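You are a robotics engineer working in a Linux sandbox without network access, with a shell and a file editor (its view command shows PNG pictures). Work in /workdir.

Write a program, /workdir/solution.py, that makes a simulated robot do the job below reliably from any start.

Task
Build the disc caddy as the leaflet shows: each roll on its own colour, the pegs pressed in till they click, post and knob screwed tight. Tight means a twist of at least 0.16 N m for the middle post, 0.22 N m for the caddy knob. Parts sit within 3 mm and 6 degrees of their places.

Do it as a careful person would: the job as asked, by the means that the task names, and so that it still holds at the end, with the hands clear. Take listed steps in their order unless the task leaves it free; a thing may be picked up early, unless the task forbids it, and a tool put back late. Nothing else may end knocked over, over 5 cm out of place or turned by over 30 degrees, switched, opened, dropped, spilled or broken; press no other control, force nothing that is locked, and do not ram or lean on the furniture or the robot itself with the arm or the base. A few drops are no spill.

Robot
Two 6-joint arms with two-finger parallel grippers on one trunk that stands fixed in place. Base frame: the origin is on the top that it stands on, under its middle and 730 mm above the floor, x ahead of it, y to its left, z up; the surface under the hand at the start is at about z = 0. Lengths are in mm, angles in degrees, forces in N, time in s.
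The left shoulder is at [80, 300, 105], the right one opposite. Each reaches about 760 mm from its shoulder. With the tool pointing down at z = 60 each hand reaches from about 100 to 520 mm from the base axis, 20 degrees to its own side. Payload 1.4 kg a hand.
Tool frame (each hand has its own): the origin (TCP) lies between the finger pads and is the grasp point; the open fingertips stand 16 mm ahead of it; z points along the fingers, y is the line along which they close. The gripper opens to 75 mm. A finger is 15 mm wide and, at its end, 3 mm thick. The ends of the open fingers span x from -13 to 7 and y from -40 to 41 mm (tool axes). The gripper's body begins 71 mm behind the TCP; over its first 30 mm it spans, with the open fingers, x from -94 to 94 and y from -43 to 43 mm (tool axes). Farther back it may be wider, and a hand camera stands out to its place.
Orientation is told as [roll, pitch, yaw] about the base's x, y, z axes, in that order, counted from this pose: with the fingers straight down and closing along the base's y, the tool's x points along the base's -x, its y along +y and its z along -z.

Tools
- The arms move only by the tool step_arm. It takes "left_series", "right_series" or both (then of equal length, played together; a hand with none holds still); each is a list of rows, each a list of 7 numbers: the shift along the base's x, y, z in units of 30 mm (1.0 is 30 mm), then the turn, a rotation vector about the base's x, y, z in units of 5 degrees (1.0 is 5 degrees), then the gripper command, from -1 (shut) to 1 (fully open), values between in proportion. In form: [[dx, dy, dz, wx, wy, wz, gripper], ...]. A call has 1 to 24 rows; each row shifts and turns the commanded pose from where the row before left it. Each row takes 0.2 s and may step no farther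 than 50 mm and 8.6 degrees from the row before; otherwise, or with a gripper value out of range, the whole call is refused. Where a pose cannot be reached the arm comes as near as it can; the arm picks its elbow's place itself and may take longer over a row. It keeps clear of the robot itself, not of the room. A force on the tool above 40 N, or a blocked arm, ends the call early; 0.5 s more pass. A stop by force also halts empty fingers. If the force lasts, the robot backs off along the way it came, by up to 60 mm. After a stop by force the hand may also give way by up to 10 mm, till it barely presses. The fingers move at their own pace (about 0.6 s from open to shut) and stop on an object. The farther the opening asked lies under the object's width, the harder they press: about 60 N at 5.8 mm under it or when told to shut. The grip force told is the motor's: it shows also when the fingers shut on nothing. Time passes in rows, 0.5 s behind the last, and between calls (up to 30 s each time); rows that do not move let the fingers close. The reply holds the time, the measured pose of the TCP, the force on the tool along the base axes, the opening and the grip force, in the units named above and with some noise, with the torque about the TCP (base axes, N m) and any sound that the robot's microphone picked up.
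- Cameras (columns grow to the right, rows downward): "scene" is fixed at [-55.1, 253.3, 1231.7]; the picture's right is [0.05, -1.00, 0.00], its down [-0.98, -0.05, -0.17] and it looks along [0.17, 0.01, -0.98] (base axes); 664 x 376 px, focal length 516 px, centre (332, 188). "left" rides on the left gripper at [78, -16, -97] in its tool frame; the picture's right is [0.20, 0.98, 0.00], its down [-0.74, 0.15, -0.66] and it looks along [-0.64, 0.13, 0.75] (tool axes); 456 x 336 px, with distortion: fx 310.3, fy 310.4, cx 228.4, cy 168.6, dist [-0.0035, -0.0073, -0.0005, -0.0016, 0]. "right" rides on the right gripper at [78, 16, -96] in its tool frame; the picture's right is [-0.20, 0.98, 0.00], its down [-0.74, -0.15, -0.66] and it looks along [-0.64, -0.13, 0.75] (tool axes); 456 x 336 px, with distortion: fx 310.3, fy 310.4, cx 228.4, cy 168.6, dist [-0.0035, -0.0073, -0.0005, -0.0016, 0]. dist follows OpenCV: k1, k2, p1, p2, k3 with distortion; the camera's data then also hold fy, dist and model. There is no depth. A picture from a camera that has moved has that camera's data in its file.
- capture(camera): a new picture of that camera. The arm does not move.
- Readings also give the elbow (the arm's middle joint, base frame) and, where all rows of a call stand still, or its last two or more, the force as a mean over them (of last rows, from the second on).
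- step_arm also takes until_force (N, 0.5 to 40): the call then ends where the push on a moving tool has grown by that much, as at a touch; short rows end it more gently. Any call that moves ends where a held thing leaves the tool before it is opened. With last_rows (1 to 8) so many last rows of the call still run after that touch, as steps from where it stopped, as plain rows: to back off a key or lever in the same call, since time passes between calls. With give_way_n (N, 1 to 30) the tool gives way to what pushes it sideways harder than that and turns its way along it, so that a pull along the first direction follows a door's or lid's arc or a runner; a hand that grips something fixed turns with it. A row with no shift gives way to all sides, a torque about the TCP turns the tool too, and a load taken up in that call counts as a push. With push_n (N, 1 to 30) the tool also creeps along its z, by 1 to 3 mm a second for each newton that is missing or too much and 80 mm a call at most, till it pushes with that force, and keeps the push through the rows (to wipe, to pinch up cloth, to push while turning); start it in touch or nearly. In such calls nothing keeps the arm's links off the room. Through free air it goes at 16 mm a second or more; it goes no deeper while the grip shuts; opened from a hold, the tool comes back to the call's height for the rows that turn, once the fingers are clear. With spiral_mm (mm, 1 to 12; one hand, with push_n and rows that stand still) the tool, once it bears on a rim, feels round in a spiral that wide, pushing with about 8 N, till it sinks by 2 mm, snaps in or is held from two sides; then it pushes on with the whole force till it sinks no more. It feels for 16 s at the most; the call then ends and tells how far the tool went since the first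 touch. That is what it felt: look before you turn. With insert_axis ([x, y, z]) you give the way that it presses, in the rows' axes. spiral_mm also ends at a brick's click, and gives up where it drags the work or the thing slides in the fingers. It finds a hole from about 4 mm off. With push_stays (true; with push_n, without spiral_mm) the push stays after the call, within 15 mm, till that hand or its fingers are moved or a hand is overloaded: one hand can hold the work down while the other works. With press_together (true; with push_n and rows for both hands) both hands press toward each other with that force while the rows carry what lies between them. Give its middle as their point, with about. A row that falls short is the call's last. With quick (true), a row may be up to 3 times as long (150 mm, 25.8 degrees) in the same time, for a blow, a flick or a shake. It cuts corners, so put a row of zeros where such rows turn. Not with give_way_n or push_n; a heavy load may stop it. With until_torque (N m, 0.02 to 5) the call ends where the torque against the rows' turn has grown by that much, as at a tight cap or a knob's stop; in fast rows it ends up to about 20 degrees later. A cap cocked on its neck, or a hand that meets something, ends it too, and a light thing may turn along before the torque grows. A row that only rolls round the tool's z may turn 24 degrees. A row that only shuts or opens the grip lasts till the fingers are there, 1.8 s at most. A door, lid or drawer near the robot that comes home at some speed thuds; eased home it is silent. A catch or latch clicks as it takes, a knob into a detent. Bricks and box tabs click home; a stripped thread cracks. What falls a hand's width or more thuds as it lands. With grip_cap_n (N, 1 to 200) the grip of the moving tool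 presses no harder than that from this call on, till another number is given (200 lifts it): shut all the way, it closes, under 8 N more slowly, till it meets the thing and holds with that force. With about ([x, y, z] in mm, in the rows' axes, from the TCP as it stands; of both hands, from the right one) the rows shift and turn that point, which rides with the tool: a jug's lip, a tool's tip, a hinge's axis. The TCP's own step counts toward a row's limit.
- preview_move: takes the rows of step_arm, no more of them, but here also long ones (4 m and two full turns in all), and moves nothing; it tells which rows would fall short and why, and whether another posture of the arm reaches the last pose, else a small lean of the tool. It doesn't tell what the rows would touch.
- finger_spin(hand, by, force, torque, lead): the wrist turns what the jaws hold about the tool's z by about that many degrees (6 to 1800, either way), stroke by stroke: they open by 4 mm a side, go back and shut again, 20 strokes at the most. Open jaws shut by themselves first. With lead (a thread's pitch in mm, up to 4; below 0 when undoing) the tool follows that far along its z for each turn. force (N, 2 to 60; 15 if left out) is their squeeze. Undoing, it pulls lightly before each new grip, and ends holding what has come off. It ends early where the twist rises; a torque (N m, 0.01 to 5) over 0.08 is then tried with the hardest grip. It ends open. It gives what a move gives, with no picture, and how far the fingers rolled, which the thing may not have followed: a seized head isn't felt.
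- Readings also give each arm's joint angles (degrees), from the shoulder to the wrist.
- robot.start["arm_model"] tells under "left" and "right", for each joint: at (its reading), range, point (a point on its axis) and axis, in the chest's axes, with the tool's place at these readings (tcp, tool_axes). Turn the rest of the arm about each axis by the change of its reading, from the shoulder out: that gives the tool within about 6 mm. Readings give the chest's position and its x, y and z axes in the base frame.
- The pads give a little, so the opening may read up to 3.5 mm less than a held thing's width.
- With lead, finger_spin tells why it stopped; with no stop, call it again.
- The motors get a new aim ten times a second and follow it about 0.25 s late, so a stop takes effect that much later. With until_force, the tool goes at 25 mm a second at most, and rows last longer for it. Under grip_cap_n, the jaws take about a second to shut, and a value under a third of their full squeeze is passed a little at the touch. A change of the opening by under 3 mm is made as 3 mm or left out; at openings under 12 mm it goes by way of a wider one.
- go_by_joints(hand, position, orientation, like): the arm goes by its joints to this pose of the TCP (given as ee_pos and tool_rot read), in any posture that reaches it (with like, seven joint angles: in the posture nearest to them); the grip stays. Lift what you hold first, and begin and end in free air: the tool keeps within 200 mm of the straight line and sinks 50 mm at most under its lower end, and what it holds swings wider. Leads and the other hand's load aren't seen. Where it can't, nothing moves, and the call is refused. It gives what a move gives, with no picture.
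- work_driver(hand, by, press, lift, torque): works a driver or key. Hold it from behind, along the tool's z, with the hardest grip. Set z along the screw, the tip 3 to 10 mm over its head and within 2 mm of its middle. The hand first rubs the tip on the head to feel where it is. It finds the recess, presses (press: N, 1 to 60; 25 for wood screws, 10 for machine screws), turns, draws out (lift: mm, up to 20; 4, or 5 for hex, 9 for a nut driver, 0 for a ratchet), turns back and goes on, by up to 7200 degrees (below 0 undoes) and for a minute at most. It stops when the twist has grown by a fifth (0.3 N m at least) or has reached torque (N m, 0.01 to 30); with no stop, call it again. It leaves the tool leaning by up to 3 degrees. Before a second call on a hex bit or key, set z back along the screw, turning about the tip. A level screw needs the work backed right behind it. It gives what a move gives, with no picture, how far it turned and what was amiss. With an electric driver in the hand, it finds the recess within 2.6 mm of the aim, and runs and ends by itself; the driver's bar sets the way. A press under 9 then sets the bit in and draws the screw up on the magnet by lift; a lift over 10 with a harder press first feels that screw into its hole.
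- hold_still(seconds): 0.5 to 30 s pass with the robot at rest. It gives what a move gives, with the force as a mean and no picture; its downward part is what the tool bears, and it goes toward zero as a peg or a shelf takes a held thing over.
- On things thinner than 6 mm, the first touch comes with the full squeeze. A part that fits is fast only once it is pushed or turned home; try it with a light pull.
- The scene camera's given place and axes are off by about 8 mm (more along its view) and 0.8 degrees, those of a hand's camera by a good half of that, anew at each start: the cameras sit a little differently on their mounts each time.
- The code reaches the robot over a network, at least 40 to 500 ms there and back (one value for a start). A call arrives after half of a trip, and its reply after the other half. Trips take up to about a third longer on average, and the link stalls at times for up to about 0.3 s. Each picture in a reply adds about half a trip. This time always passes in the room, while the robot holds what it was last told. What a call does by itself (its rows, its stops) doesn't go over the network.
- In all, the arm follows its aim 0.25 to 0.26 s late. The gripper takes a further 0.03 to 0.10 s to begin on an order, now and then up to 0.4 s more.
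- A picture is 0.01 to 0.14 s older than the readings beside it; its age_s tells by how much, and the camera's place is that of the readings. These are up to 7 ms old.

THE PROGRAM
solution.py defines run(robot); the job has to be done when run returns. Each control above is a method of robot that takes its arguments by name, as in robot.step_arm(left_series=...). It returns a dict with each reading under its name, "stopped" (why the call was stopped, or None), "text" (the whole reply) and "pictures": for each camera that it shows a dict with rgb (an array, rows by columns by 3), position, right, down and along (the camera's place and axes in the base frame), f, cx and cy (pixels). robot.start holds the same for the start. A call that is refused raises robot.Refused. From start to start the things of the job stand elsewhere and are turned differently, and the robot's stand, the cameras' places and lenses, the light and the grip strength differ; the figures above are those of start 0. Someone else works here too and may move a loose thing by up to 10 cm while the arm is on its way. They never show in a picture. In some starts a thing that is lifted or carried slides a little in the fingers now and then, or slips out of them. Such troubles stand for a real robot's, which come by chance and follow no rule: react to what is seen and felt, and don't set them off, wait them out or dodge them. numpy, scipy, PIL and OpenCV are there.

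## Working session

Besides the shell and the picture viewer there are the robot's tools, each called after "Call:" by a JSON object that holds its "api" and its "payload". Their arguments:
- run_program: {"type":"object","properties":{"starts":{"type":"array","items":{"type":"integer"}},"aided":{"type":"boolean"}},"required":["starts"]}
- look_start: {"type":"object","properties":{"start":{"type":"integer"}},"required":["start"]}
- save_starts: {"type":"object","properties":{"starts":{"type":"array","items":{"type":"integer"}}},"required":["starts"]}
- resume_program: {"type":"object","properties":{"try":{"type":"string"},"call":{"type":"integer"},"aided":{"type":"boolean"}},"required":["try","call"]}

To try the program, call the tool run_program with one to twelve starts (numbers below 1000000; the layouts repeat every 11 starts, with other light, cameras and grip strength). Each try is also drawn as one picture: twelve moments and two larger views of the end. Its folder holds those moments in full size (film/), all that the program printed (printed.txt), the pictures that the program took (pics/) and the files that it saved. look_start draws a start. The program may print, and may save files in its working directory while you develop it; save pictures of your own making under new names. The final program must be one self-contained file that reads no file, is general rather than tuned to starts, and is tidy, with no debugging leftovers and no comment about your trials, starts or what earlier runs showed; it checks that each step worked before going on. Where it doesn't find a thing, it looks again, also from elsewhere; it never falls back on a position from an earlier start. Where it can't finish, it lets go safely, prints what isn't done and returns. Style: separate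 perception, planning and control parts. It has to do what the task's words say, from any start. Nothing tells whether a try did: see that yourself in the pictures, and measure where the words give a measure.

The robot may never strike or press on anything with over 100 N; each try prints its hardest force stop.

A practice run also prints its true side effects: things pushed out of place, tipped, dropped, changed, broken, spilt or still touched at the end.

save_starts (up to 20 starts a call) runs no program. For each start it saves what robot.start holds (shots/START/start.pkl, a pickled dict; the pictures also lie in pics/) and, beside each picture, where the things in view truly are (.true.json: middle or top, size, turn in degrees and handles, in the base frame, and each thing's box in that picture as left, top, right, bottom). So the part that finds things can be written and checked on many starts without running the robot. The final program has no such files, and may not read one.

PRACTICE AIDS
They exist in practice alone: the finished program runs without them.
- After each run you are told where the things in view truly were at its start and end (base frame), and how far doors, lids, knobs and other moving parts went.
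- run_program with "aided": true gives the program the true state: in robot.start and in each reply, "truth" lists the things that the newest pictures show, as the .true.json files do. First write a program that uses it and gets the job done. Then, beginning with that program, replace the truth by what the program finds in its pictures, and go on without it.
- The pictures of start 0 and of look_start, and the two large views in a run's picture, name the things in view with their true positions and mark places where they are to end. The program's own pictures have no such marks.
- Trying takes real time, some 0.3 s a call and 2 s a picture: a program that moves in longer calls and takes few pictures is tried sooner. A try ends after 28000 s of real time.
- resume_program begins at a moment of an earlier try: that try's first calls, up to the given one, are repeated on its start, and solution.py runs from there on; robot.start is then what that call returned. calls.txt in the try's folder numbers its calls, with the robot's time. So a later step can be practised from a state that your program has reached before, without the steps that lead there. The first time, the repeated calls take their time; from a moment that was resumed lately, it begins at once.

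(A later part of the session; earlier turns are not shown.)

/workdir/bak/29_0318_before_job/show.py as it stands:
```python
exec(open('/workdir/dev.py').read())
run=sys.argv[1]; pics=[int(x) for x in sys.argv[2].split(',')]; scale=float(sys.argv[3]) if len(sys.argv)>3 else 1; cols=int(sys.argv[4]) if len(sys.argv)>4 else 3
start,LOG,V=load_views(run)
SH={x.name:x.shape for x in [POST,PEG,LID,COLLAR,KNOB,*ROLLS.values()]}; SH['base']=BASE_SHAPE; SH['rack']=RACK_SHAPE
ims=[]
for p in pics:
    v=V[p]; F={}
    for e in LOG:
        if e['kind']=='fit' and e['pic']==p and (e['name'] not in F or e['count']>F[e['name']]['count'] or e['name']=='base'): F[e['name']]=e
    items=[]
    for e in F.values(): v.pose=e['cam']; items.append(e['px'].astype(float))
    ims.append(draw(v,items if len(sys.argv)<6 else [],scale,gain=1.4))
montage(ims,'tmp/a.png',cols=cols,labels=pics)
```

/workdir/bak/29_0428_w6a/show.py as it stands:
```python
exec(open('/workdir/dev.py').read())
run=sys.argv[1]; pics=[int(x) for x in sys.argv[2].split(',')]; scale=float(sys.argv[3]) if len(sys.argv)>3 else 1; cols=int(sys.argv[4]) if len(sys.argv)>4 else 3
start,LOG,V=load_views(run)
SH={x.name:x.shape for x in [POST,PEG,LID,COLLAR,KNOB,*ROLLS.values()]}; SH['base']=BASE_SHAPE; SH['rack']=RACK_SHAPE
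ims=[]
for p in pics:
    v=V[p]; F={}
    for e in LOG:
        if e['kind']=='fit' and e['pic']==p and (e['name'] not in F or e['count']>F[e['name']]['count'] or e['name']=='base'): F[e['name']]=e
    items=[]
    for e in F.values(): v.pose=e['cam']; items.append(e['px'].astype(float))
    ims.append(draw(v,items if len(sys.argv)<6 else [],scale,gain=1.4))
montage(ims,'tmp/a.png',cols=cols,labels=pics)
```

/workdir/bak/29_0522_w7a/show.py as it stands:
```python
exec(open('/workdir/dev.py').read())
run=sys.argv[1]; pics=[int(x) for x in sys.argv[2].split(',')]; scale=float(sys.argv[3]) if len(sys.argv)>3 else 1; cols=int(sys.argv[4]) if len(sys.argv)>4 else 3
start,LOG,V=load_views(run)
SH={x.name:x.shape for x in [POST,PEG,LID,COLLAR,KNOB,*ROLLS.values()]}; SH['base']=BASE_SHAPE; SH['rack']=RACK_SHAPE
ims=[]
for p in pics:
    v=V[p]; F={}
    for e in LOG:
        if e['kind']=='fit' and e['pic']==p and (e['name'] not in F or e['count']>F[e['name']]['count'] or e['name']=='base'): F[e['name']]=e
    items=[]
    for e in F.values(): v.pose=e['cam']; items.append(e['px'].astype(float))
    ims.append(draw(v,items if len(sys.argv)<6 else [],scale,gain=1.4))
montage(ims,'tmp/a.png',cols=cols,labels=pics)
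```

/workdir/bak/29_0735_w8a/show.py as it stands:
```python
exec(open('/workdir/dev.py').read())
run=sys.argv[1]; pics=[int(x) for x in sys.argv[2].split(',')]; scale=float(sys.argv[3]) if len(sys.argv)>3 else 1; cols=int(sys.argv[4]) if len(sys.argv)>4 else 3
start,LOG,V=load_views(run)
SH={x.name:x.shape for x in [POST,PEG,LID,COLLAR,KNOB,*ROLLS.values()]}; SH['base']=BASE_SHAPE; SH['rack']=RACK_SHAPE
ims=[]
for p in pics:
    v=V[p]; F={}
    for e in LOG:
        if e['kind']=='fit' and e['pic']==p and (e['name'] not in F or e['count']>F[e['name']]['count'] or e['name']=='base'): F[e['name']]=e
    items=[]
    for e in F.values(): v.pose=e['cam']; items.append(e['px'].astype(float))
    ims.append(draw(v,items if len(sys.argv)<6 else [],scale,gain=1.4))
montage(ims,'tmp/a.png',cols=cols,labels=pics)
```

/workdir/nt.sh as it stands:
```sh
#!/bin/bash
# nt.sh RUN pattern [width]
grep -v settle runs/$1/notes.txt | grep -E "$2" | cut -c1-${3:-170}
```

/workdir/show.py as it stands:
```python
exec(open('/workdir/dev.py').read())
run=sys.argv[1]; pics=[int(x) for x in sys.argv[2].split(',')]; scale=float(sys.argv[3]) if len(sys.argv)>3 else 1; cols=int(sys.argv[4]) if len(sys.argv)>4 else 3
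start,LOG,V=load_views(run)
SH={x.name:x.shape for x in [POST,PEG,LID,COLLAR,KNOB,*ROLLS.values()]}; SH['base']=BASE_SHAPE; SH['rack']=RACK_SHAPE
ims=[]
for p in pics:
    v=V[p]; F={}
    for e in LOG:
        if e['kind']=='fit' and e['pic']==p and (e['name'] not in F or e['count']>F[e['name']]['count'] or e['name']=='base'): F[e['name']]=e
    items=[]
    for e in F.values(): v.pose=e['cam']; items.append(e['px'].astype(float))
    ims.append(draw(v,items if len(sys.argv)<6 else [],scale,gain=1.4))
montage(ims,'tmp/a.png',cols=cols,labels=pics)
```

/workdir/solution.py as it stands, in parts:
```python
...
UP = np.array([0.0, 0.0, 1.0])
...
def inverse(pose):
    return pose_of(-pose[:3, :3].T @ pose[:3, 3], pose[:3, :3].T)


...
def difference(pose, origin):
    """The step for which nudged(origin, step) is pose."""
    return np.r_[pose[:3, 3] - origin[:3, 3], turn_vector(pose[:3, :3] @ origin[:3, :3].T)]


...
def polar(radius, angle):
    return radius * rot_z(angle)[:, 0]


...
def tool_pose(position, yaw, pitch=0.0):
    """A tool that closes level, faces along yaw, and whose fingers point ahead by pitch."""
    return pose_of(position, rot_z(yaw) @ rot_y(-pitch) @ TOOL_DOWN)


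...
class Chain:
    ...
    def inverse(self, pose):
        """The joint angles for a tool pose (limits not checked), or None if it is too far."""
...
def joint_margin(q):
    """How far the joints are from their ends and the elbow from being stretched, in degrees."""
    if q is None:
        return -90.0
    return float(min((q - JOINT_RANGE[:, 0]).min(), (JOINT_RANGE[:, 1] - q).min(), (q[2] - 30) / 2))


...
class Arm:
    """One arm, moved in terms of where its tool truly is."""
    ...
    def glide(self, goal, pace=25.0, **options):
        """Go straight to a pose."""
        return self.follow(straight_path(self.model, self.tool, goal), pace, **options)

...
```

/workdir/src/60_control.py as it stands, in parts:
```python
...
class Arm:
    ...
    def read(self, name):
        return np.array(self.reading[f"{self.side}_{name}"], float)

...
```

View /workdir/tmp/a.png

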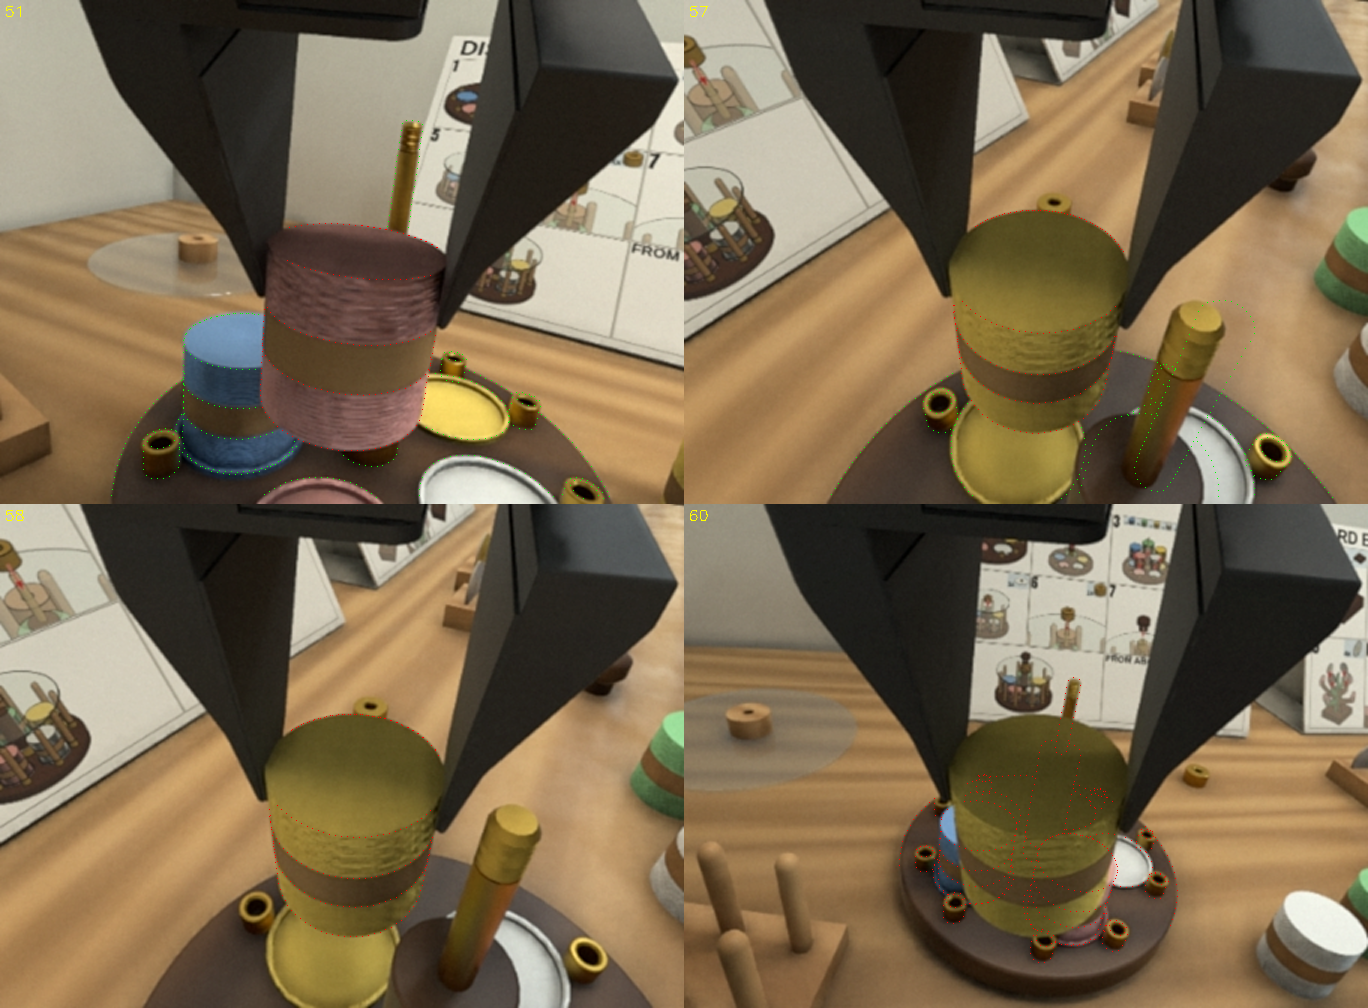

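```bash
cd /workdir && ./nt.sh 042_start33 '.' 150 | awk '/^\[545 /,/^\[612 /' | grep -v settle | cut -c1-170; python show.py 042_start33 108,109,110,111,113,115 1 3
```

```text
[545 p105 t1007] CHECKPOINT 15 call 545
[545 p105 t1007] ===== peg
[545 p105 t1007] grip peg 0 37
[549 p106 t1015] rack [-0.88  1.75  5.04  1.05  0.22  0.01] 0.96 234
[549 p106 t1015] in rack [ 0.05 -0.14 -0.01 -0.    0.03 -0.  ] 0.82 37
[552 p107 t1019] rack [ 0.22 -1.09  3.71  0.92  0.45 -0.16] 0.93 299
[552 p107 t1019] in rack [ 0.05 -0.03 -0.   -0.01  0.01 -0.  ] 0.8 44
[554 p108 t1023] rack [-0.21  0.06  3.44  0.91  0.63  0.15] 0.94 316
[554 p108 t1023] in rack [ 0.05  0.01  0.01 -0.04 -0.04 -0.  ] 0.79 59
[554 p108 t1023] grasp miss 2.3715920289528656 [ 0.39  0.03 -0.01]
[556 p108 t1026] opening 10.6 60.2 held [-1.68 -0.26 70.88]
[557 p108 t1028] bring peg 37 twist -10
[561 p109 t1036] held peg [ 0.11 -0.23  0.17  0.12 -0.    0.  ] 0.79 30 [-2.51  0.08 -3.06 -0.05 -4.06 -0.  ] 0.88 29
[561 p109 t1036] base [ 1.08 -0.3  -2.31 -0.12 -0.2  -0.15] 0.7 397
[563 p110 t1039] held peg [ 0.   -0.13 -0.07  0.08 -0.03 -0.  ] 0.96 24 [-1.35 -0.04 -0.58  0.02 -1.39  0.  ] 0.89 24
[563 p110 t1039] base [-0.13  0.57 -2.69 -0.16 -0.3  -0.6 ] 0.71 603
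[566 p110 t1043] aligned 0.6 [ 0.03 -0.44 15.21]
[567 p110 t1045] down 3 [0.52 0.26 8.83] [3.8 1.1 6.1]
[567 p110 t1045] found at (0, 0)
[569 p110 t1048] press [ 1.    0.   -1.1  -0.07 -0.21  0.  ] [ 2.4 -0.1  9.5] False
[570 p110 t1049] press [ 1.3  -0.3  -1.6  -0.08 -0.11  0.  ] [-0.5 -0.1 12.4] False
[571 p110 t1051] press [ 1.4   0.2  -2.2  -0.18 -0.13  0.  ] [-1.  -0.2 16.1] False
[572 p110 t1052] press [ 1.6   0.3  -2.7  -0.18 -0.13  0.2 ] [ 0.2  0.2 22.8] False
[573 p110 t1054] press [ 1.4   0.1  -3.   -0.3  -0.05  0.11] [-0.7  0.7 26. ] False
[574 p110 t1055] press [ 0.1  -0.5  -6.2  -0.46  0.33  0.11] [ 0.5  1.  30.6] False
[575 p110 t1057] press [ 2.    0.   -8.9  -0.56  0.32  0.21] [-1.7 -0.1 31.9] False
[576 p110 t1058] press [ 20.6    2.8  -25.8   -0.17  -2.76  -0.  ] [-0.5  0.8 28.1] False
[576 p110 t1058] pressed [ 20.95 -10.13 -16.26] None
[576 p110 t1058] TROUBLE the peg did not click
[579 p111 t1063] held search peg [15.59  0.44 -7.18 -0.19 14.2  -0.01] 0.87 34
[581 p111 t1069] bring peg 35 twist -10
[584 p112 t1073] held peg [ 1.73  0.46  0.41 -0.23  0.19  0.01] 0.84 43 [ 4.73  0.11  0.08 -0.14  1.37  0.  ] 0.87 47
[584 p112 t1073] base [ 0.9  -0.42 -1.72  0.03 -0.22  0.99] 0.64 311
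[586 p113 t1075] held peg [ 0.34  0.09 -0.12 -0.15  0.1   0.  ] 0.77 40 [ 1.56  0.01 -1.56 -0.12  2.64  0.  ] 0.91 48
[586 p113 t1075] base [ 2.56 -0.4  -3.12 -0.76 -1.32  0.61] 0.53 258
[594 p113 t1088] aligned 9.8 [-29.8   13.62  16.53]
[595 p114 t1088] held peg [-0.07 -0.06  0.35 -0.01  0.   -0.  ] 0.47 9 [-6.35 -0.13  4.31  0.03 -2.17 -0.  ] 0.69 9
[595 p114 t1088] base [-1.82 -0.37 -0.9  -0.27  0.66  1.51] 0.53 531
[599 p114 t1093] aligned 33.3 [-0.1  -0.28 14.68]
[600 p115 t1093] held peg [-1.24 -0.77  0.07  0.2  -0.07 -0.01] 0.32 10 [-12.43  -0.2    5.29   0.09  -8.44  -0.01] 0.85 28
[600 p115 t1093] base [ 1.59  0.59 -3.   -0.09 -0.35 -0.18] 0.6 374
[603 p115 t1099] aligned 12.5 [-0.32 -0.43 14.42]
[604 p115 t1100] down 3 [ 0.84 -0.33  3.92] [ 0.6 -0.3  0.7]
[604 p115 t1100] found at (0, 0)
[606 p115 t1103] press [-0.7  -0.5  -8.1  -0.46  1.04 -0.02] [-1.4 -0.5  3.9] False
[607 p115 t1105] press [ -0.5   -0.9  -10.7   -0.48   1.14  -0.02] [0.  0.4 8.8] False
[608 p115 t1106] press [ -0.5   -0.6  -12.1   -0.59   1.22  -0.13] [ 0.7  1.1 13.7] False
[609 p115 t1108] press [ -0.4   -0.9  -13.1   -0.62   1.42  -0.13] [ 0.4  0.  16.5] False
[610 p115 t1109]   ! step_arm ['heard: snap']
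[610 p115 t1109] press [ -0.8   -0.6  -17.9   -0.78   1.8   -0.03] [-2.  -0.5 19.1] True
[610 p115 t1109] pressed [ -2.77   0.01 -14.05] True
[612 p115 t1112] CHECKPOINT 16 call 612
```

View /workdir/tmp/a.png

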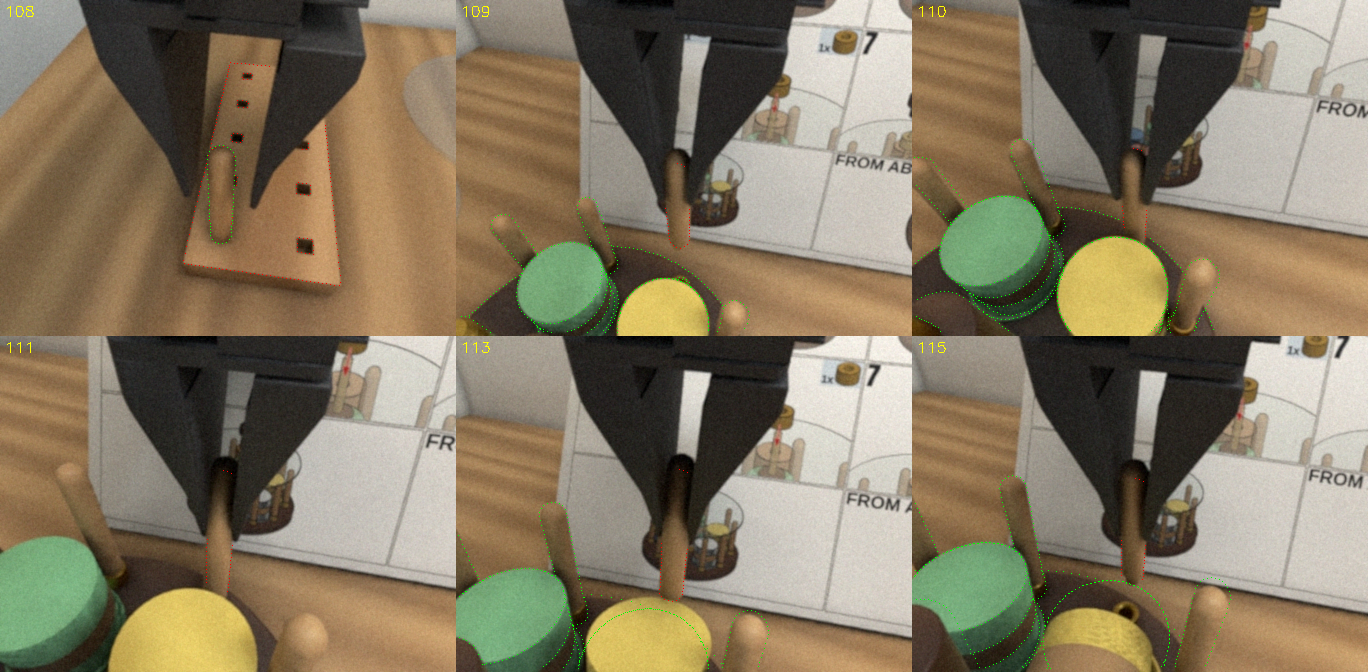

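```bash
cd /workdir && cat > t63.py <<'EOF'
import re,sys,glob,numpy as np
num=r'-?\d+\.?\d*(?:e-?\d+)?'
rows=[]
for f in sorted(glob.glob(f'runs/{sys.argv[1]}*/notes.txt')):
    L=open(f).read().split('\n'); cur=None; out=[]
    for l in L:
        if '=====' in l: cur=[] if 'peg' in l else None; out.append(cur) if cur is not None else None
        if cur is None: continue
        b=l.split('] ',1)[-1]
        v=[float(x) for x in re.findall(num,b)]
        if b.startswith('down 3'): cur.append(f'g{v[3]:.1f}/{v[6]:.0f}')
        if b.startswith('press '): cur.append(f'{-v[2]:.1f}@{v[8]:.0f}'+('*' if 'True' in b else ''))
        if 'TROUBLE' in b: cur.append('T')
    print(f.split('/')[1])
    for c in out:
        if len(sys.argv)<3 or sum(x[0]=='g' for x in c)>1 or 'T' in c or float(c[0][1:].split('/')[0])>8: print('   ',' '.join(c))
    rows+=out
g=[float([x for x in c if x[0]=='g'][-1][1:].split('/')[0]) for c in rows if c and c[-1].endswith('*')]
print(len(rows),'in-hole gaps',np.histogram(g,np.arange(2,11))[0])
EOF
python t63.py 042 few
```

```text
042_start25
    g9.7/8 g7.6/4 1.1@7 3.2@10 4.1@13 5.1@16 9.3@18*
    g11.0/8 g8.0/8 2.5@8 3.5@12 4.6@16 9.0@18*
042_start26
    g9.0/4 1.6@9 2.3@12 6.1@9 10.9@17 15.7@21*
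    g9.8/9 g7.8/5 1.4@8 3.4@11 4.7@15 5.7@20 9.8@20*
    g9.5/7 g11.5/10 g11.2/10 g10.2/10 g12.6/10 g12.5/12 g12.6/10 g9.4/12 1.1@14 2.5@17 6.9@19*
042_start27
    g8.9/4 1.5@7 3.9@12 4.8@15 10.2@17*
042_start28
    g5.9/6 1.5@7 1.5@7 1.5@7 1.6@7 1.6@7 1.6@6 1.6@6 1.6@7 T T T T T T T T
042_start29
    g8.4/7 2.6@9 3.7@12 4.9@16 6.0@21 10.5@24*
    g9.7/7 g7.5/6 1.9@7 5.3@9*
    g10.4/7 g7.3/3 3.6@6 5.6@9 10.0@13*
042_start30
    g9.7/8 g10.6/8 g10.7/7 g7.2/4 2.9@8 3.8@10 5.3@15 9.9@17*
    g9.6/7 g9.3/4 2.6@6 5.1@9 6.6@16 7.8@19 13.1@21*
042_start31
042_start32
    g9.5/4 g7.6/4 2.1@8 4.3@9 5.7@13 6.8@18 11.5@21*
    g10.7/8 g11.1/9 g11.0/11 g7.5/7 1.4@7 2.8@12 3.6@15 8.6@13*
    g10.8/11 g8.0/6 2.3@8 3.0@11 4.1@14 5.1@19 9.1@20*
    g9.7/8 g7.7/4 2.9@8 4.4@9 5.5@14 9.6@14*
042_start33
    g8.8/6 1.1@10 1.6@12 2.2@16 2.7@23 3.0@26 6.2@31 8.9@32 25.8@28 T g3.9/1 8.1@4 10.7@9 12.1@14 13.1@16 17.9@19*
042_start34
    g8.1/5 2.6@6 3.9@10 5.4@13 9.3@16*
042_start35
    g9.0/5 2.0@10 2.8@13 3.6@16 4.8@21 6.9@26 10.7@30 21.7@28 T T g6.9/3 T T T T T T
042_start36
98 in-hole gaps [ 0  1  4 15 40 27  6  3]
```

```bash
cd /workdir && ./nt.sh 042_start28 '.' 150 | grep -v 'settle' | grep -B7 -A7 'TROUBLE stopped' | cut -c1-170;  echo; ./nt.sh 042_start28 '.' 250 | grep -v 'settle' | grep -B19 -A9 'TROUBLE the peg did not' | cut -c1-250
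```

```text
[173 p35 t362] locate pink roll [-3.82  0.99  0.42] 0.92 169 0.67
[176 p36 t367] locate pink roll [-0.8   1.66  1.26] 0.89 287 0.54
[178 p37 t369] locate pink roll [0.59 0.52 1.5 ] 0.93 335 0.43
[178 p37 t369] grasp miss 1.0642761549470816 [ 0.    0.04 -0.05]
[182 p37 t375] opening 49.0 16.0 held [-0.82 -0.31 47.84]
[183 p37 t377] bring pink roll 32 twist 120
[184 p37 t379]   ! step_arm ['stopped in row 1 (left hand): the held thing left the tool; the commanded pose is now the measured one']
[184 p37 t379] TROUBLE stopped on the way: stopped in row 1 (left hand): the held thing left the tool; the commanded pose is now the measured one
[195 p40 t396] search pink roll [(276.0, 38.0, 0.65), (284.0, 8.0, 0.17)]
[195 p40 t396] grip pink roll 0 27
[199 p41 t404] locate pink roll [-1.51  2.08  0.53] 0.87 161 0.68
[202 p42 t408] locate pink roll [0.18 2.02 1.17] 0.92 296 0.52
[204 p43 t411] locate pink roll [-0.98  0.09  1.58] 0.91 333 0.39
[204 p43 t411] grasp miss 1.61856728016229 [-0.31 -0.19  0.17]
[205 p43 t414] opening 49.0 16.2 held [-1.22 -0.74 47.54]
--
[224 p47 t450] locate yellow roll [-0.75  0.27  0.37] 0.91 163 0.67
[227 p48 t454] locate yellow roll [-1.03  1.38  0.58] 0.9 294 0.5
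[229 p49 t457] locate yellow roll [-0.07  0.05  0.69] 0.92 334 0.45
[229 p49 t457] grasp miss 1.0115727360634361 [-0.16 -0.26 -0.24]
[230 p49 t460] opening 49.0 16.3 held [ 3.66  0.17 47.82]
[231 p49 t461] bring yellow roll 43 twist 5
[232 p49 t464]   ! step_arm ['stopped in row 5 (left hand): the held thing left the tool; the commanded pose is now the measured one']
[232 p49 t464] TROUBLE stopped on the way: stopped in row 5 (left hand): the held thing left the tool; the commanded pose is now the measured one
[245 p52 t484] search yellow roll [(265.0, 151.0, 0.72), (252.0, 178.0, 0.26)]
[245 p52 t484] grip yellow roll 8 40
[249 p53 t490] locate yellow roll [0.41 1.25 0.33] 0.9 162 0.69
[252 p54 t494] locate yellow roll [-0.71  1.15  0.5 ] 0.91 301 0.57
[254 p55 t497] locate yellow roll [0.49 0.18 0.6 ] 0.92 334 0.42
[254 p55 t497] grasp miss 2.2074838112451647 [-0.15 -0.24  0.1 ]
[257 p55 t502] opening 49.0 16.2 held [ 4.04  0.35 47.78]

[529 p107 t928] aligned 1.8 [-0.55  0.21 13.81]
[530 p107 t930] down 3 [-0.57  0.04  5.92] [1.1 2.2 5.8]
[530 p107 t930] found at (0, 0)
[532 p107 t932] press [-0.2  -0.8  -1.5   0.01  0.14  0.03] [1.  0.7 7.2] False
[533 p107 t933]   ! step_arm ["left hand out of reach, approached as far as the arm can: row 2 (row 2: the arm would meet the robot's body; short by 4.0 mm and 1.0 degrees)"]
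[533 p107 t933] press [-0.2  -0.8  -1.5   0.01  0.14  0.03] [0.3 0.8 6.7] False
[534 p107 t934]   ! step_arm ["left hand out of reach, approached as far as the arm can: row 1 (row 1: the arm would meet the robot's body; short by 3.0 mm and 1.0 degrees)"]
[534 p107 t934] press [-0.2  -0.8  -1.5   0.01  0.14  0.03] [0.9 0.1 7.2] False
[535 p107 t936]   ! step_arm ["left hand out of reach, approached as far as the arm can: row 1 (row 1: the arm would meet the robot's body; short by 3.0 mm and 1.0 degrees)"]
[535 p107 t936] press [-0.2  -0.8  -1.6   0.01  0.14  0.03] [0.4 0.7 6.7] False
[536 p107 t937]   ! step_arm ["left hand out of reach, approached as far as the arm can: row 1 (row 1: the arm would meet the robot's body; short by 4.0 mm and 1.0 degrees)"]
[536 p107 t937] press [-0.2  -0.8  -1.6   0.01  0.14  0.03] [0.  0.6 6.8] False
[537 p107 t938]   ! step_arm ["left hand out of reach, approached as far as the arm can: row 1 (row 1: the arm would meet the robot's body; short by 3.0 mm and 1.0 degrees)"]
[537 p107 t938] press [-0.2  -0.8  -1.6   0.01  0.14  0.03] [0.8 0.5 6.5] False
[538 p107 t939]   ! step_arm ["left hand out of reach, approached as far as the arm can: row 1 (row 1: the arm would meet the robot's body; short by 3.0 mm and 1.0 degrees)"]
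[538 p107 t939] press [-0.2  -0.8  -1.6   0.01  0.14  0.03] [0.1 0.  6.4] False
[539 p107 t940]   ! step_arm ["left hand out of reach, approached as far as the arm can: row 1 (row 1: the arm would meet the robot's body; short by 3.0 mm and 1.0 degrees)"]
[539 p107 t940] press [-0.2  -0.8  -1.6   0.01  0.14 -0.07] [0.2 0.7 7.4] False
[539 p107 t940] pressed [-1.26 -0.51  4.42] None
[541 p107 t942] TROUBLE the peg did not click
[543 p107 t946] grip peg 16 36
[546 p108 t950] locate peg [-1.02 -5.09  0.02] 0.72 23 0.61
[550 p109 t957] locate peg [-2.49  2.1   0.15] 0.64 51 0.71
[552 p110 t960] locate peg [-1.05 -0.35  1.56] 0.45 44 0.5
[552 p110 t960] TROUBLE the peg is not where it was
[566 p113 t983] search peg [(254.0, 188.0, 0.4), (309.0, 213.0, 0.39)]
[566 p113 t983] grip peg 16 36
[570 p114 t989] locate peg [-2.56 -6.73  0.04] 0.6 12 0.5
[570 p114 t989] TROUBLE the peg is not where it was
```

```bash
cd /workdir && grep -c 'out of reach, app' runs/04[2]*/notes.txt runs/035*/notes.txt | grep -v ':0' | tr '\n' ' '; echo; ./nt.sh 042_start32 '.' 250 | grep -v 'settle' | grep -B9 -A6 -m2 'TROUBLE' | cut -c1-330; echo; ./nt.sh 042_start35 '.' 250 | grep -v 'settle' | grep -B8 -A3 'TROUBLE no clear' | cut -c1-250;  ./nt.sh 042_start28 'bring peg|grip peg' | head -14 | tail -3
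```

```text
runs/042_start28/notes.txt:7 runs/042_start31/notes.txt:3 runs/042_start32/notes.txt:8 runs/035_start20/notes.txt:3 
[693 p131 t987] down 12 [-0.91  0.12 10.58] [ 1.2  0.8 -0.3]
[694 p131 t989] down 2 [-0.36  0.77  1.39] [-0.5  1.2 -0.7]
[695 p131 t990] down -2.5 [-0.69  0.12  0.61] [0.2 1.6 2.7]
[695 p131 t990] found at (0, 0)
[698 p132 t992] base [-0.05 -0.09 -0.31 -0.01 -0.67 -0.14] 0.61 600
[698 p132 t992] seated lid [-0.37  0.48  1.43  0.11  0.2   0.  ] 0.92 212
[698 p132 t992] CHECKPOINT 17 call 698
[698 p132 t992] ===== collar
[718 p139 t1021]   ! step_arm ['right hand out of reach, approached as far as the arm can: row 19 (row 19: the arm would meet the other arm; short by 31.0 mm and 2.0 degrees)']
[718 p139 t1021] TROUBLE stopped on the way: out of reach
[738 p146 t1045]   ! step_arm ['right hand out of reach, approached as far as the arm can: row 19 (row 19: the arm would meet the other arm; short by 27.0 mm and 2.0 degrees)']
[738 p146 t1045] TROUBLE stopped on the way: out of reach
[755 p153 t1067]   ! step_arm ['right hand out of reach, approached as far as the arm can: row 19 (row 19: the arm would meet the other arm; short by 28.0 mm and 2.0 degrees)']
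[755 p153 t1067] TROUBLE stopped on the way: out of reach
[773 p160 t1089]   ! step_arm ['right hand out of reach, approached as far as the arm can: row 19 (row 19: the arm would meet the other arm; short by 27.0 mm and 2.0 degrees)']
[773 p160 t1089] TROUBLE stopped on the way: out of reach
[791 p167 t1112]   ! step_arm ['right hand out of reach, approached as far as the arm can: row 19 (row 19: the arm would meet the other arm; short by 30.0 mm and 2.0 degrees)']
[791 p167 t1112] TROUBLE stopped on the way: out of reach

[226 p48 t394] found at (0, 0)
[229 p49 t396] base [-0.   -0.41  0.46  0.07 -0.01  0.09] 0.76 471
[229 p49 t396] seated yellow roll [-0.95 -0.54 -0.19 -0.38  0.26 -0.  ] 0.85 287
[229 p49 t396] CHECKPOINT 4 call 229
[229 p49 t396] grip white roll -24 24
[229 p49 t396] ===== white roll
[229 p49 t396] grip white roll -24 24
[233 p50 t406] locate white roll [-1.61 -0.05  0.34] 0.93 94 0.49
[233 p50 t406] TROUBLE no clear way to a pose
[234 p50 t411] grip white roll -24 24
[237 p51 t419] locate white roll [ 3.25 -3.78  0.4 ] 0.94 101 0.6
[240 p52 t426] locate white roll [-6.19  5.45  2.38] 0.96 259 0.35
[436 p90 t784] bring peg 38 twist 30
[452 p92 t809] grip peg 0 38
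[452 p92 t809] grip peg 0 38
```

```bash
cd /workdir && ./nt.sh 042_start32 'search|calibrated' 200 | head -12; ./nt.sh 042_start31 'out of reach' 250; ./nt.sh 035_start20 'out of reach' 250; ./nt.sh 042_start28 'bring peg|grip peg|==' | grep -A3 -B2 '^\[5[01]' | tail -8; ./nt.sh 042_start35 '.' 150 | awk '/===== peg/,/TROUBLE the peg is not/' | grep -v settle | head -60 | cut -c1-170
```

```text
[59 p18 t88] calibrated left 8 [-0.03 -0.43  0.52  1.69  0.86 -0.13  0.05 -0.07  0.03 -0.59  0.01  0.41] [290.76 264.4    0.06] [0.74 0.83 1.28 2.23 0.89 2.03 1.05 1.04]
[59 p18 t88] search green roll [(182.0, 0.0, 0.74), (160.0, -20.0, 0.15)]
[59 p18 t88] search blue roll [(380.0, 95.0, 0.71), (370.0, 125.0, 0.15)]
[59 p18 t88] search pink roll [(285.0, 8.0, 0.7), (260.0, 25.0, 0.21)]
[59 p18 t88] search white roll [(120.0, 132.0, 0.78), (518.0, 225.0, 0.25)]
[59 p18 t88] search yellow roll [(268.0, 85.0, 0.81), (238.0, 90.0, 0.3)]
[59 p18 t88] search post [(435.0, -25.0, 0.55), (125.0, -72.0, 0.24)]
[59 p18 t88] search lid [(428.0, 538.0, 0.69), (415.0, 510.0, 0.29)]
[59 p18 t88] search collar [(348.0, -2.0, 0.19), (425.0, -40.0, 0.13)]
[59 p18 t88] search knob [(128.0, -82.0, 0.62), (462.0, -38.0, 0.3)]
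[68 p25 t126]   ! step_arm ['right hand out of reach, approached as far as the arm can: row 4 (row 4: the arm would meet the other arm; short by 10.0 mm and 2.0 degrees)']
[69 p25 t127]   ! step_arm ['right hand out of reach, approached as far as the arm can: row 1 (row 1: the arm would meet the other arm; short by 14.0 mm and 3.0 degrees)']
[71 p26 t132]   ! step_arm ['right hand out of reach, approached as far as the arm can: row 1 (row 1: the arm would meet the other arm; short by 9.0 mm and 0.0 degrees)']
[68 p25 t138]   ! step_arm ['right hand out of reach, approached as far as the arm can: row 4 (row 4: the arm would meet the other arm; short by 10.0 mm and 2.0 degrees)']
[69 p25 t139]   ! step_arm ['right hand out of reach, approached as far as the arm can: row 1 (row 1: the arm would meet the other arm; short by 12.0 mm and 3.0 degrees)']
[71 p26 t144]   ! step_arm ['right hand out of reach, approached as far as the arm can: row 1 (row 1: the arm would meet the other arm; short by 11.0 mm and 0.0 degrees)']
[482 p97 t854] grip peg 0 37
[494 p100 t875] bring peg 36 twist 40
[511 p102 t899] grip peg 16 36
[511 p102 t899] ===== peg
[511 p102 t899] grip peg 16 36
[522 p105 t916] bring peg 40 twist 45
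[543 p107 t946] grip peg 16 36
[566 p113 t983] grip peg 16 36
[300 p64 t502] ===== peg
[300 p64 t502] grip peg 0 38
[304 p65 t512] rack [-0.83  2.08  2.3   0.65  0.58  0.8 ] 0.89 431
[304 p65 t512] in rack [ 0.05  0.01 -0.    0.01  0.06 -0.  ] 0.91 32
[307 p66 t515] rack [ 0.94 -2.    2.17  0.6   0.77 -0.2 ] 0.89 459
[307 p66 t515] in rack [ 0.01  0.06  0.   -0.03  0.02 -0.  ] 0.82 47
[309 p67 t518] rack [-0.06  0.    2.01  0.69  0.78  0.01] 0.9 524
[309 p67 t518] in rack [ 0.06  0.04 -0.   -0.01 -0.02 -0.  ] 0.9 65
[309 p67 t518] grasp miss 2.888092601349445 [-0.02 -0.05  0.03]
[312 p67 t521] opening 10.6 58.6 held [-1.21  0.48 72.05]
[313 p67 t522] bring peg 38 twist 5
[317 p68 t531] held peg [ 0.07  0.18  0.15 -0.04 -0.1  -0.  ] 0.8 33 [ 0.37  0.06 -0.89 -0.01 -0.6  -0.  ] 0.78 32
[317 p68 t531] base [2.15 0.53 0.22 0.78 0.59 1.04] 0.91 228
[319 p69 t533] held peg [ 0.17  0.02 -0.14  0.04  0.06  0.  ] 0.88 29 [ 6.73 -0.42  2.59  0.23  7.19 -0.  ] 0.97 33
[319 p69 t533] base [-1.34 -0.98  1.69  0.41  0.36 -0.94] 0.75 360
[325 p69 t538] aligned 0.5 [-0.08  0.39 14.44]
[326 p69 t540] down 3 [-1.55  0.47  8.98] [1.5 0.8 5.3]
[326 p69 t540] found at (0, 0)
[328 p69 t542] press [-0.2  0.7 -2.  -0.   0.   0.2] [ 1.1 -0.4  9.5] False
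[329 p69 t543] press [ 0.2   0.4  -2.8   0.07  0.12  0.11] [-0.9  0.3 12.8] False
[330 p69 t544] press [-0.2   1.2  -3.6  -0.11  0.38  0.2 ] [-0.3 -0.8 16.5] False
[331 p69 t546] press [-0.1   1.   -4.8  -0.11  0.38  0.1 ] [-1.   0.  20.8] False
[332 p69 t547] press [-1.3   0.9  -6.9  -0.25  0.87  0.1 ] [-0.6  0.2 25.6] False
[333 p69 t548] press [ -2.     1.1  -10.7   -0.53   1.51   0.1 ] [ 2.1  0.6 30.5] False
[334 p69 t549] press [-25.7   -7.5  -21.7   -2.97   8.51   0.51] [-2.1 -1.2 27.6] False
[334 p69 t549] pressed [-37.73   8.48  -8.44] None
[334 p69 t549] TROUBLE the peg did not click
[337 p70 t554] held search peg [-29.6    0.05 -20.65   0.02 -34.84  -0.  ] 0.89 8
[339 p70 t558] bring peg -2 twist 130
[339 p70 t558] TROUBLE the peg cannot be brought to its place in this grip
[344 p72 t566] held peg [-0.63 -0.04 -1.45 -0.01 -0.06 -0.  ] 0.7 7 [-2.01 -0.03 -1.51 -0.   -1.01 -0.  ] 0.9 9
[348 p72 t572] down 3 [-0.18  0.31  6.93] [ 2.1 -1.3  2.6]
[349 p72 t573] down -6 [0.83 1.84 5.86] [ 0.5 -2.5  6.6]
[352 p73 t575] locate peg [-0.21  1.18 -0.44] 0.67 18 0.52
[352 p73 t575] TROUBLE the peg is not where it was
```

View /workdir/runs/042_start32/film.png

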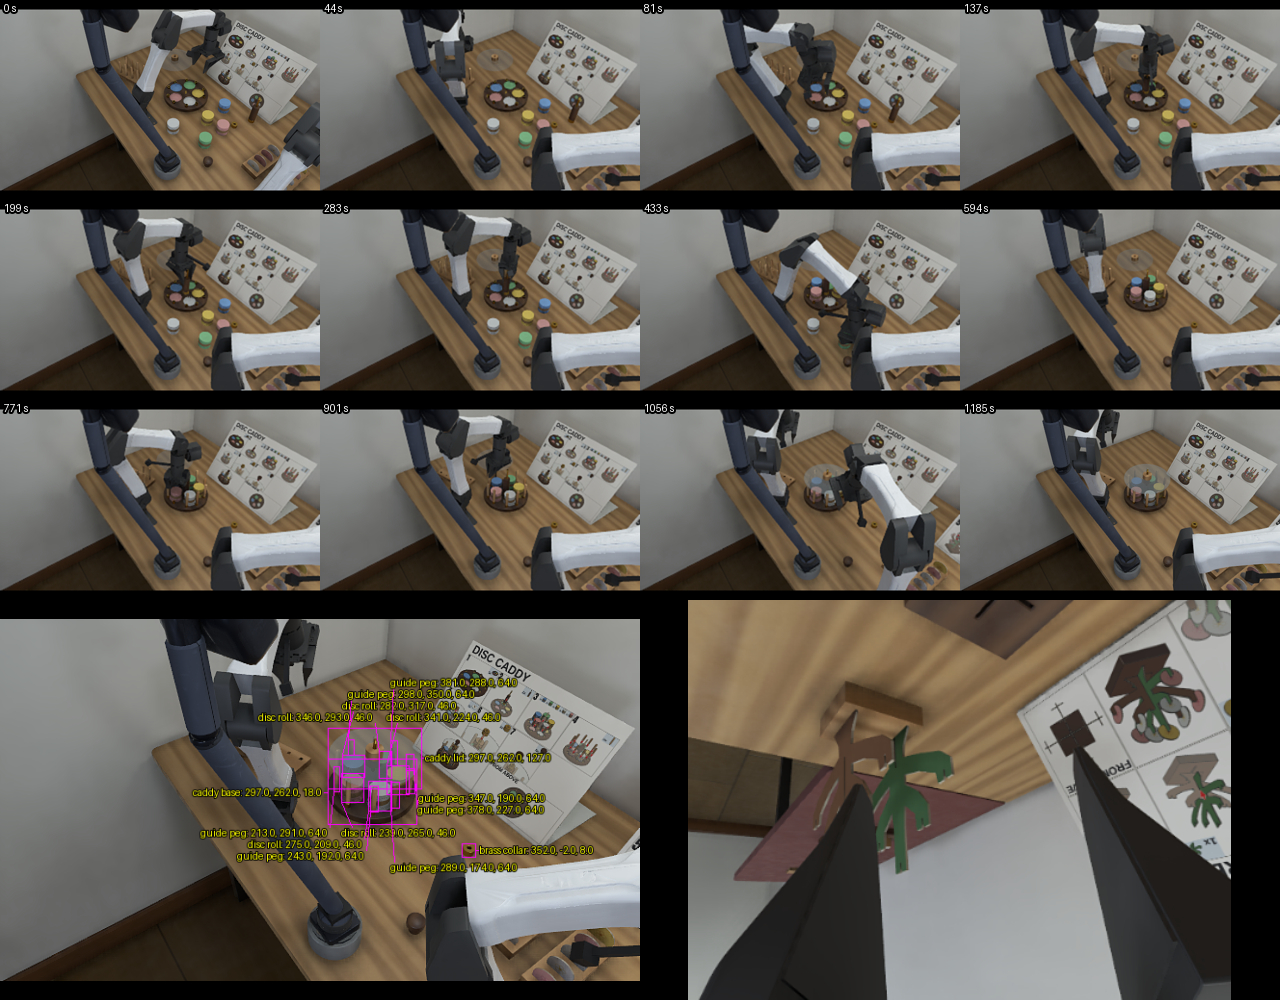

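```bash
cd /workdir && cat > p_self.py <<'EOF'
import pickle, re
def note(*a): pass
def run(robot):
    rng=np.random.default_rng(0); out=[]
    arm=Arm(robot,'left'); ch=arm.chain
    arm.glide(tool_pose((330,300,200),0,0))
    n=0
    while n<900:
        bearing=rng.uniform(-95,95); pitch=rng.choice([0,8,16,24,32,40,-8,-16,-24]); tw=rng.uniform(-115,115); z=rng.choice([12,40,62,75,90,130,170,220])
        poses=[tool_pose(ch.foot*[1,1,0]+polar(r,bearing)+z*UP,bearing+tw,pitch) for r in np.arange(260,50,-10)]
        qs=[ch.inverse(p) for p in poses]; ok=[joint_margin(q)>1 for q in qs]
        if not ok[0]: continue
        k=ok.index(False) if False in ok else len(ok); poses=poses[:k]
        if k<3: continue
        n+=1
        ps=[arm.command]+poses
        rows=[[*(difference(b,a)/[30,30,30,5,5,5]).tolist(),-0.7] for a,b in zip(ps,ps[1:])]
        try: t=robot.preview_move(left_series=rows)['text']
        except robot.Refused as e: t='REFUSED '+str(e)
        out.append((bearing,pitch,tw,z,poses,t))
    pickle.dump(out,open('self.pkl','wb'))
    print(out[0][-1][:600]); print([o[-1] for o in out if 'body' in o[-1]][0][:900])
EOF
cat src/0*.py src/[1-6]*.py p_self.py > solution.py
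```

```text
(no output)
```

Call:
{"api": "run_program", "payload": {"starts": [0], "aided": true}}

```text
start 0: the program ran to its end; ended at 283 s after 901 calls; force stops 0; side effects: none; picture: runs/043_start0/film.png
truly, at the start (base frame, mm): caddy base middle [283.0, 427.0, 18.0], turned -92.0 degrees; disc roll middle [227.0, 147.0, 24.0], turned 96.0 degrees; disc roll middle [172.0, 244.0, 24.0], turned 96.0 degrees; disc roll middle [243.0, 248.0, 24.0], turned 85.0 degrees; disc roll middle [114.0, 126.0, 24.0], turned 86.0 degrees; disc roll middle [351.0, 251.0, 24.0], turned 100.0 degrees; caddy lid middle [321.0, 715.0, 13.0], turned 97.0 degrees; brass collar middle [365.0, 179.0, 8.0], turned 81.0 degrees; guide peg middle [72.0, 715.0, 48.0], turned 90.0 degrees; guide peg middle [72.0, 675.0, 48.0], turned 90.0 degrees; guide peg middle [72.0, 635.0, 48.0], turned 90.0 degrees; guide peg middle [72.0, 595.0, 48.0], turned 90.0 degrees; guide peg middle [72.0, 555.0, 48.0], turned 90.0 degrees; guide peg middle [120.0, 715.0, 48.0], turned 90.0 degrees; guide peg middle [120.0, 675.0, 48.0], turned 90.0 degrees; guide peg middle [120.0, 635.0, 48.0], turned 90.0 degrees
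truly, at the end (base frame, mm): caddy base middle [283.0, 427.0, 18.0], turned -92.0 degrees; disc roll middle [227.0, 147.0, 24.0], turned 96.0 degrees; disc roll middle [172.0, 244.0, 24.0], turned 96.0 degrees; disc roll middle [243.0, 248.0, 24.0], turned 85.0 degrees; disc roll middle [114.0, 126.0, 24.0], turned 86.0 degrees; disc roll middle [351.0, 251.0, 24.0], turned 100.0 degrees; caddy lid middle [321.0, 715.0, 13.0], turned 97.0 degrees; brass collar middle [365.0, 179.0, 8.0], turned 81.0 degrees; guide peg middle [72.0, 715.0, 48.0], turned 90.0 degrees; guide peg middle [72.0, 675.0, 48.0], turned 90.0 degrees; guide peg middle [72.0, 635.0, 48.0], turned 90.0 degrees; guide peg middle [72.0, 595.0, 48.0], turned 90.0 degrees; guide peg middle [72.0, 555.0, 48.0], turned 90.0 degrees; guide peg middle [120.0, 715.0, 48.0], turned 90.0 degrees; guide peg middle [120.0, 675.0, 48.0], turned 90.0 degrees; guide peg middle [120.0, 635.0, 48.0], turned 90.0 degrees
left hand would fall short: row 11, 12, 13, 14, 15, 16, 17, 18, 19, 20, 21 (row 11: the arm would meet the robot's body; short by 12.0 mm and 0.0 degrees; no clear posture reaches the last pose from here)
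left hand would fall short: row 11, 12, 13, 14, 15, 16, 17, 18, 19, 20, 21 (row 11: the arm would meet the robot's body; short by 12.0 mm and 0.0 degrees; no clear posture reaches the last pose from here)
```

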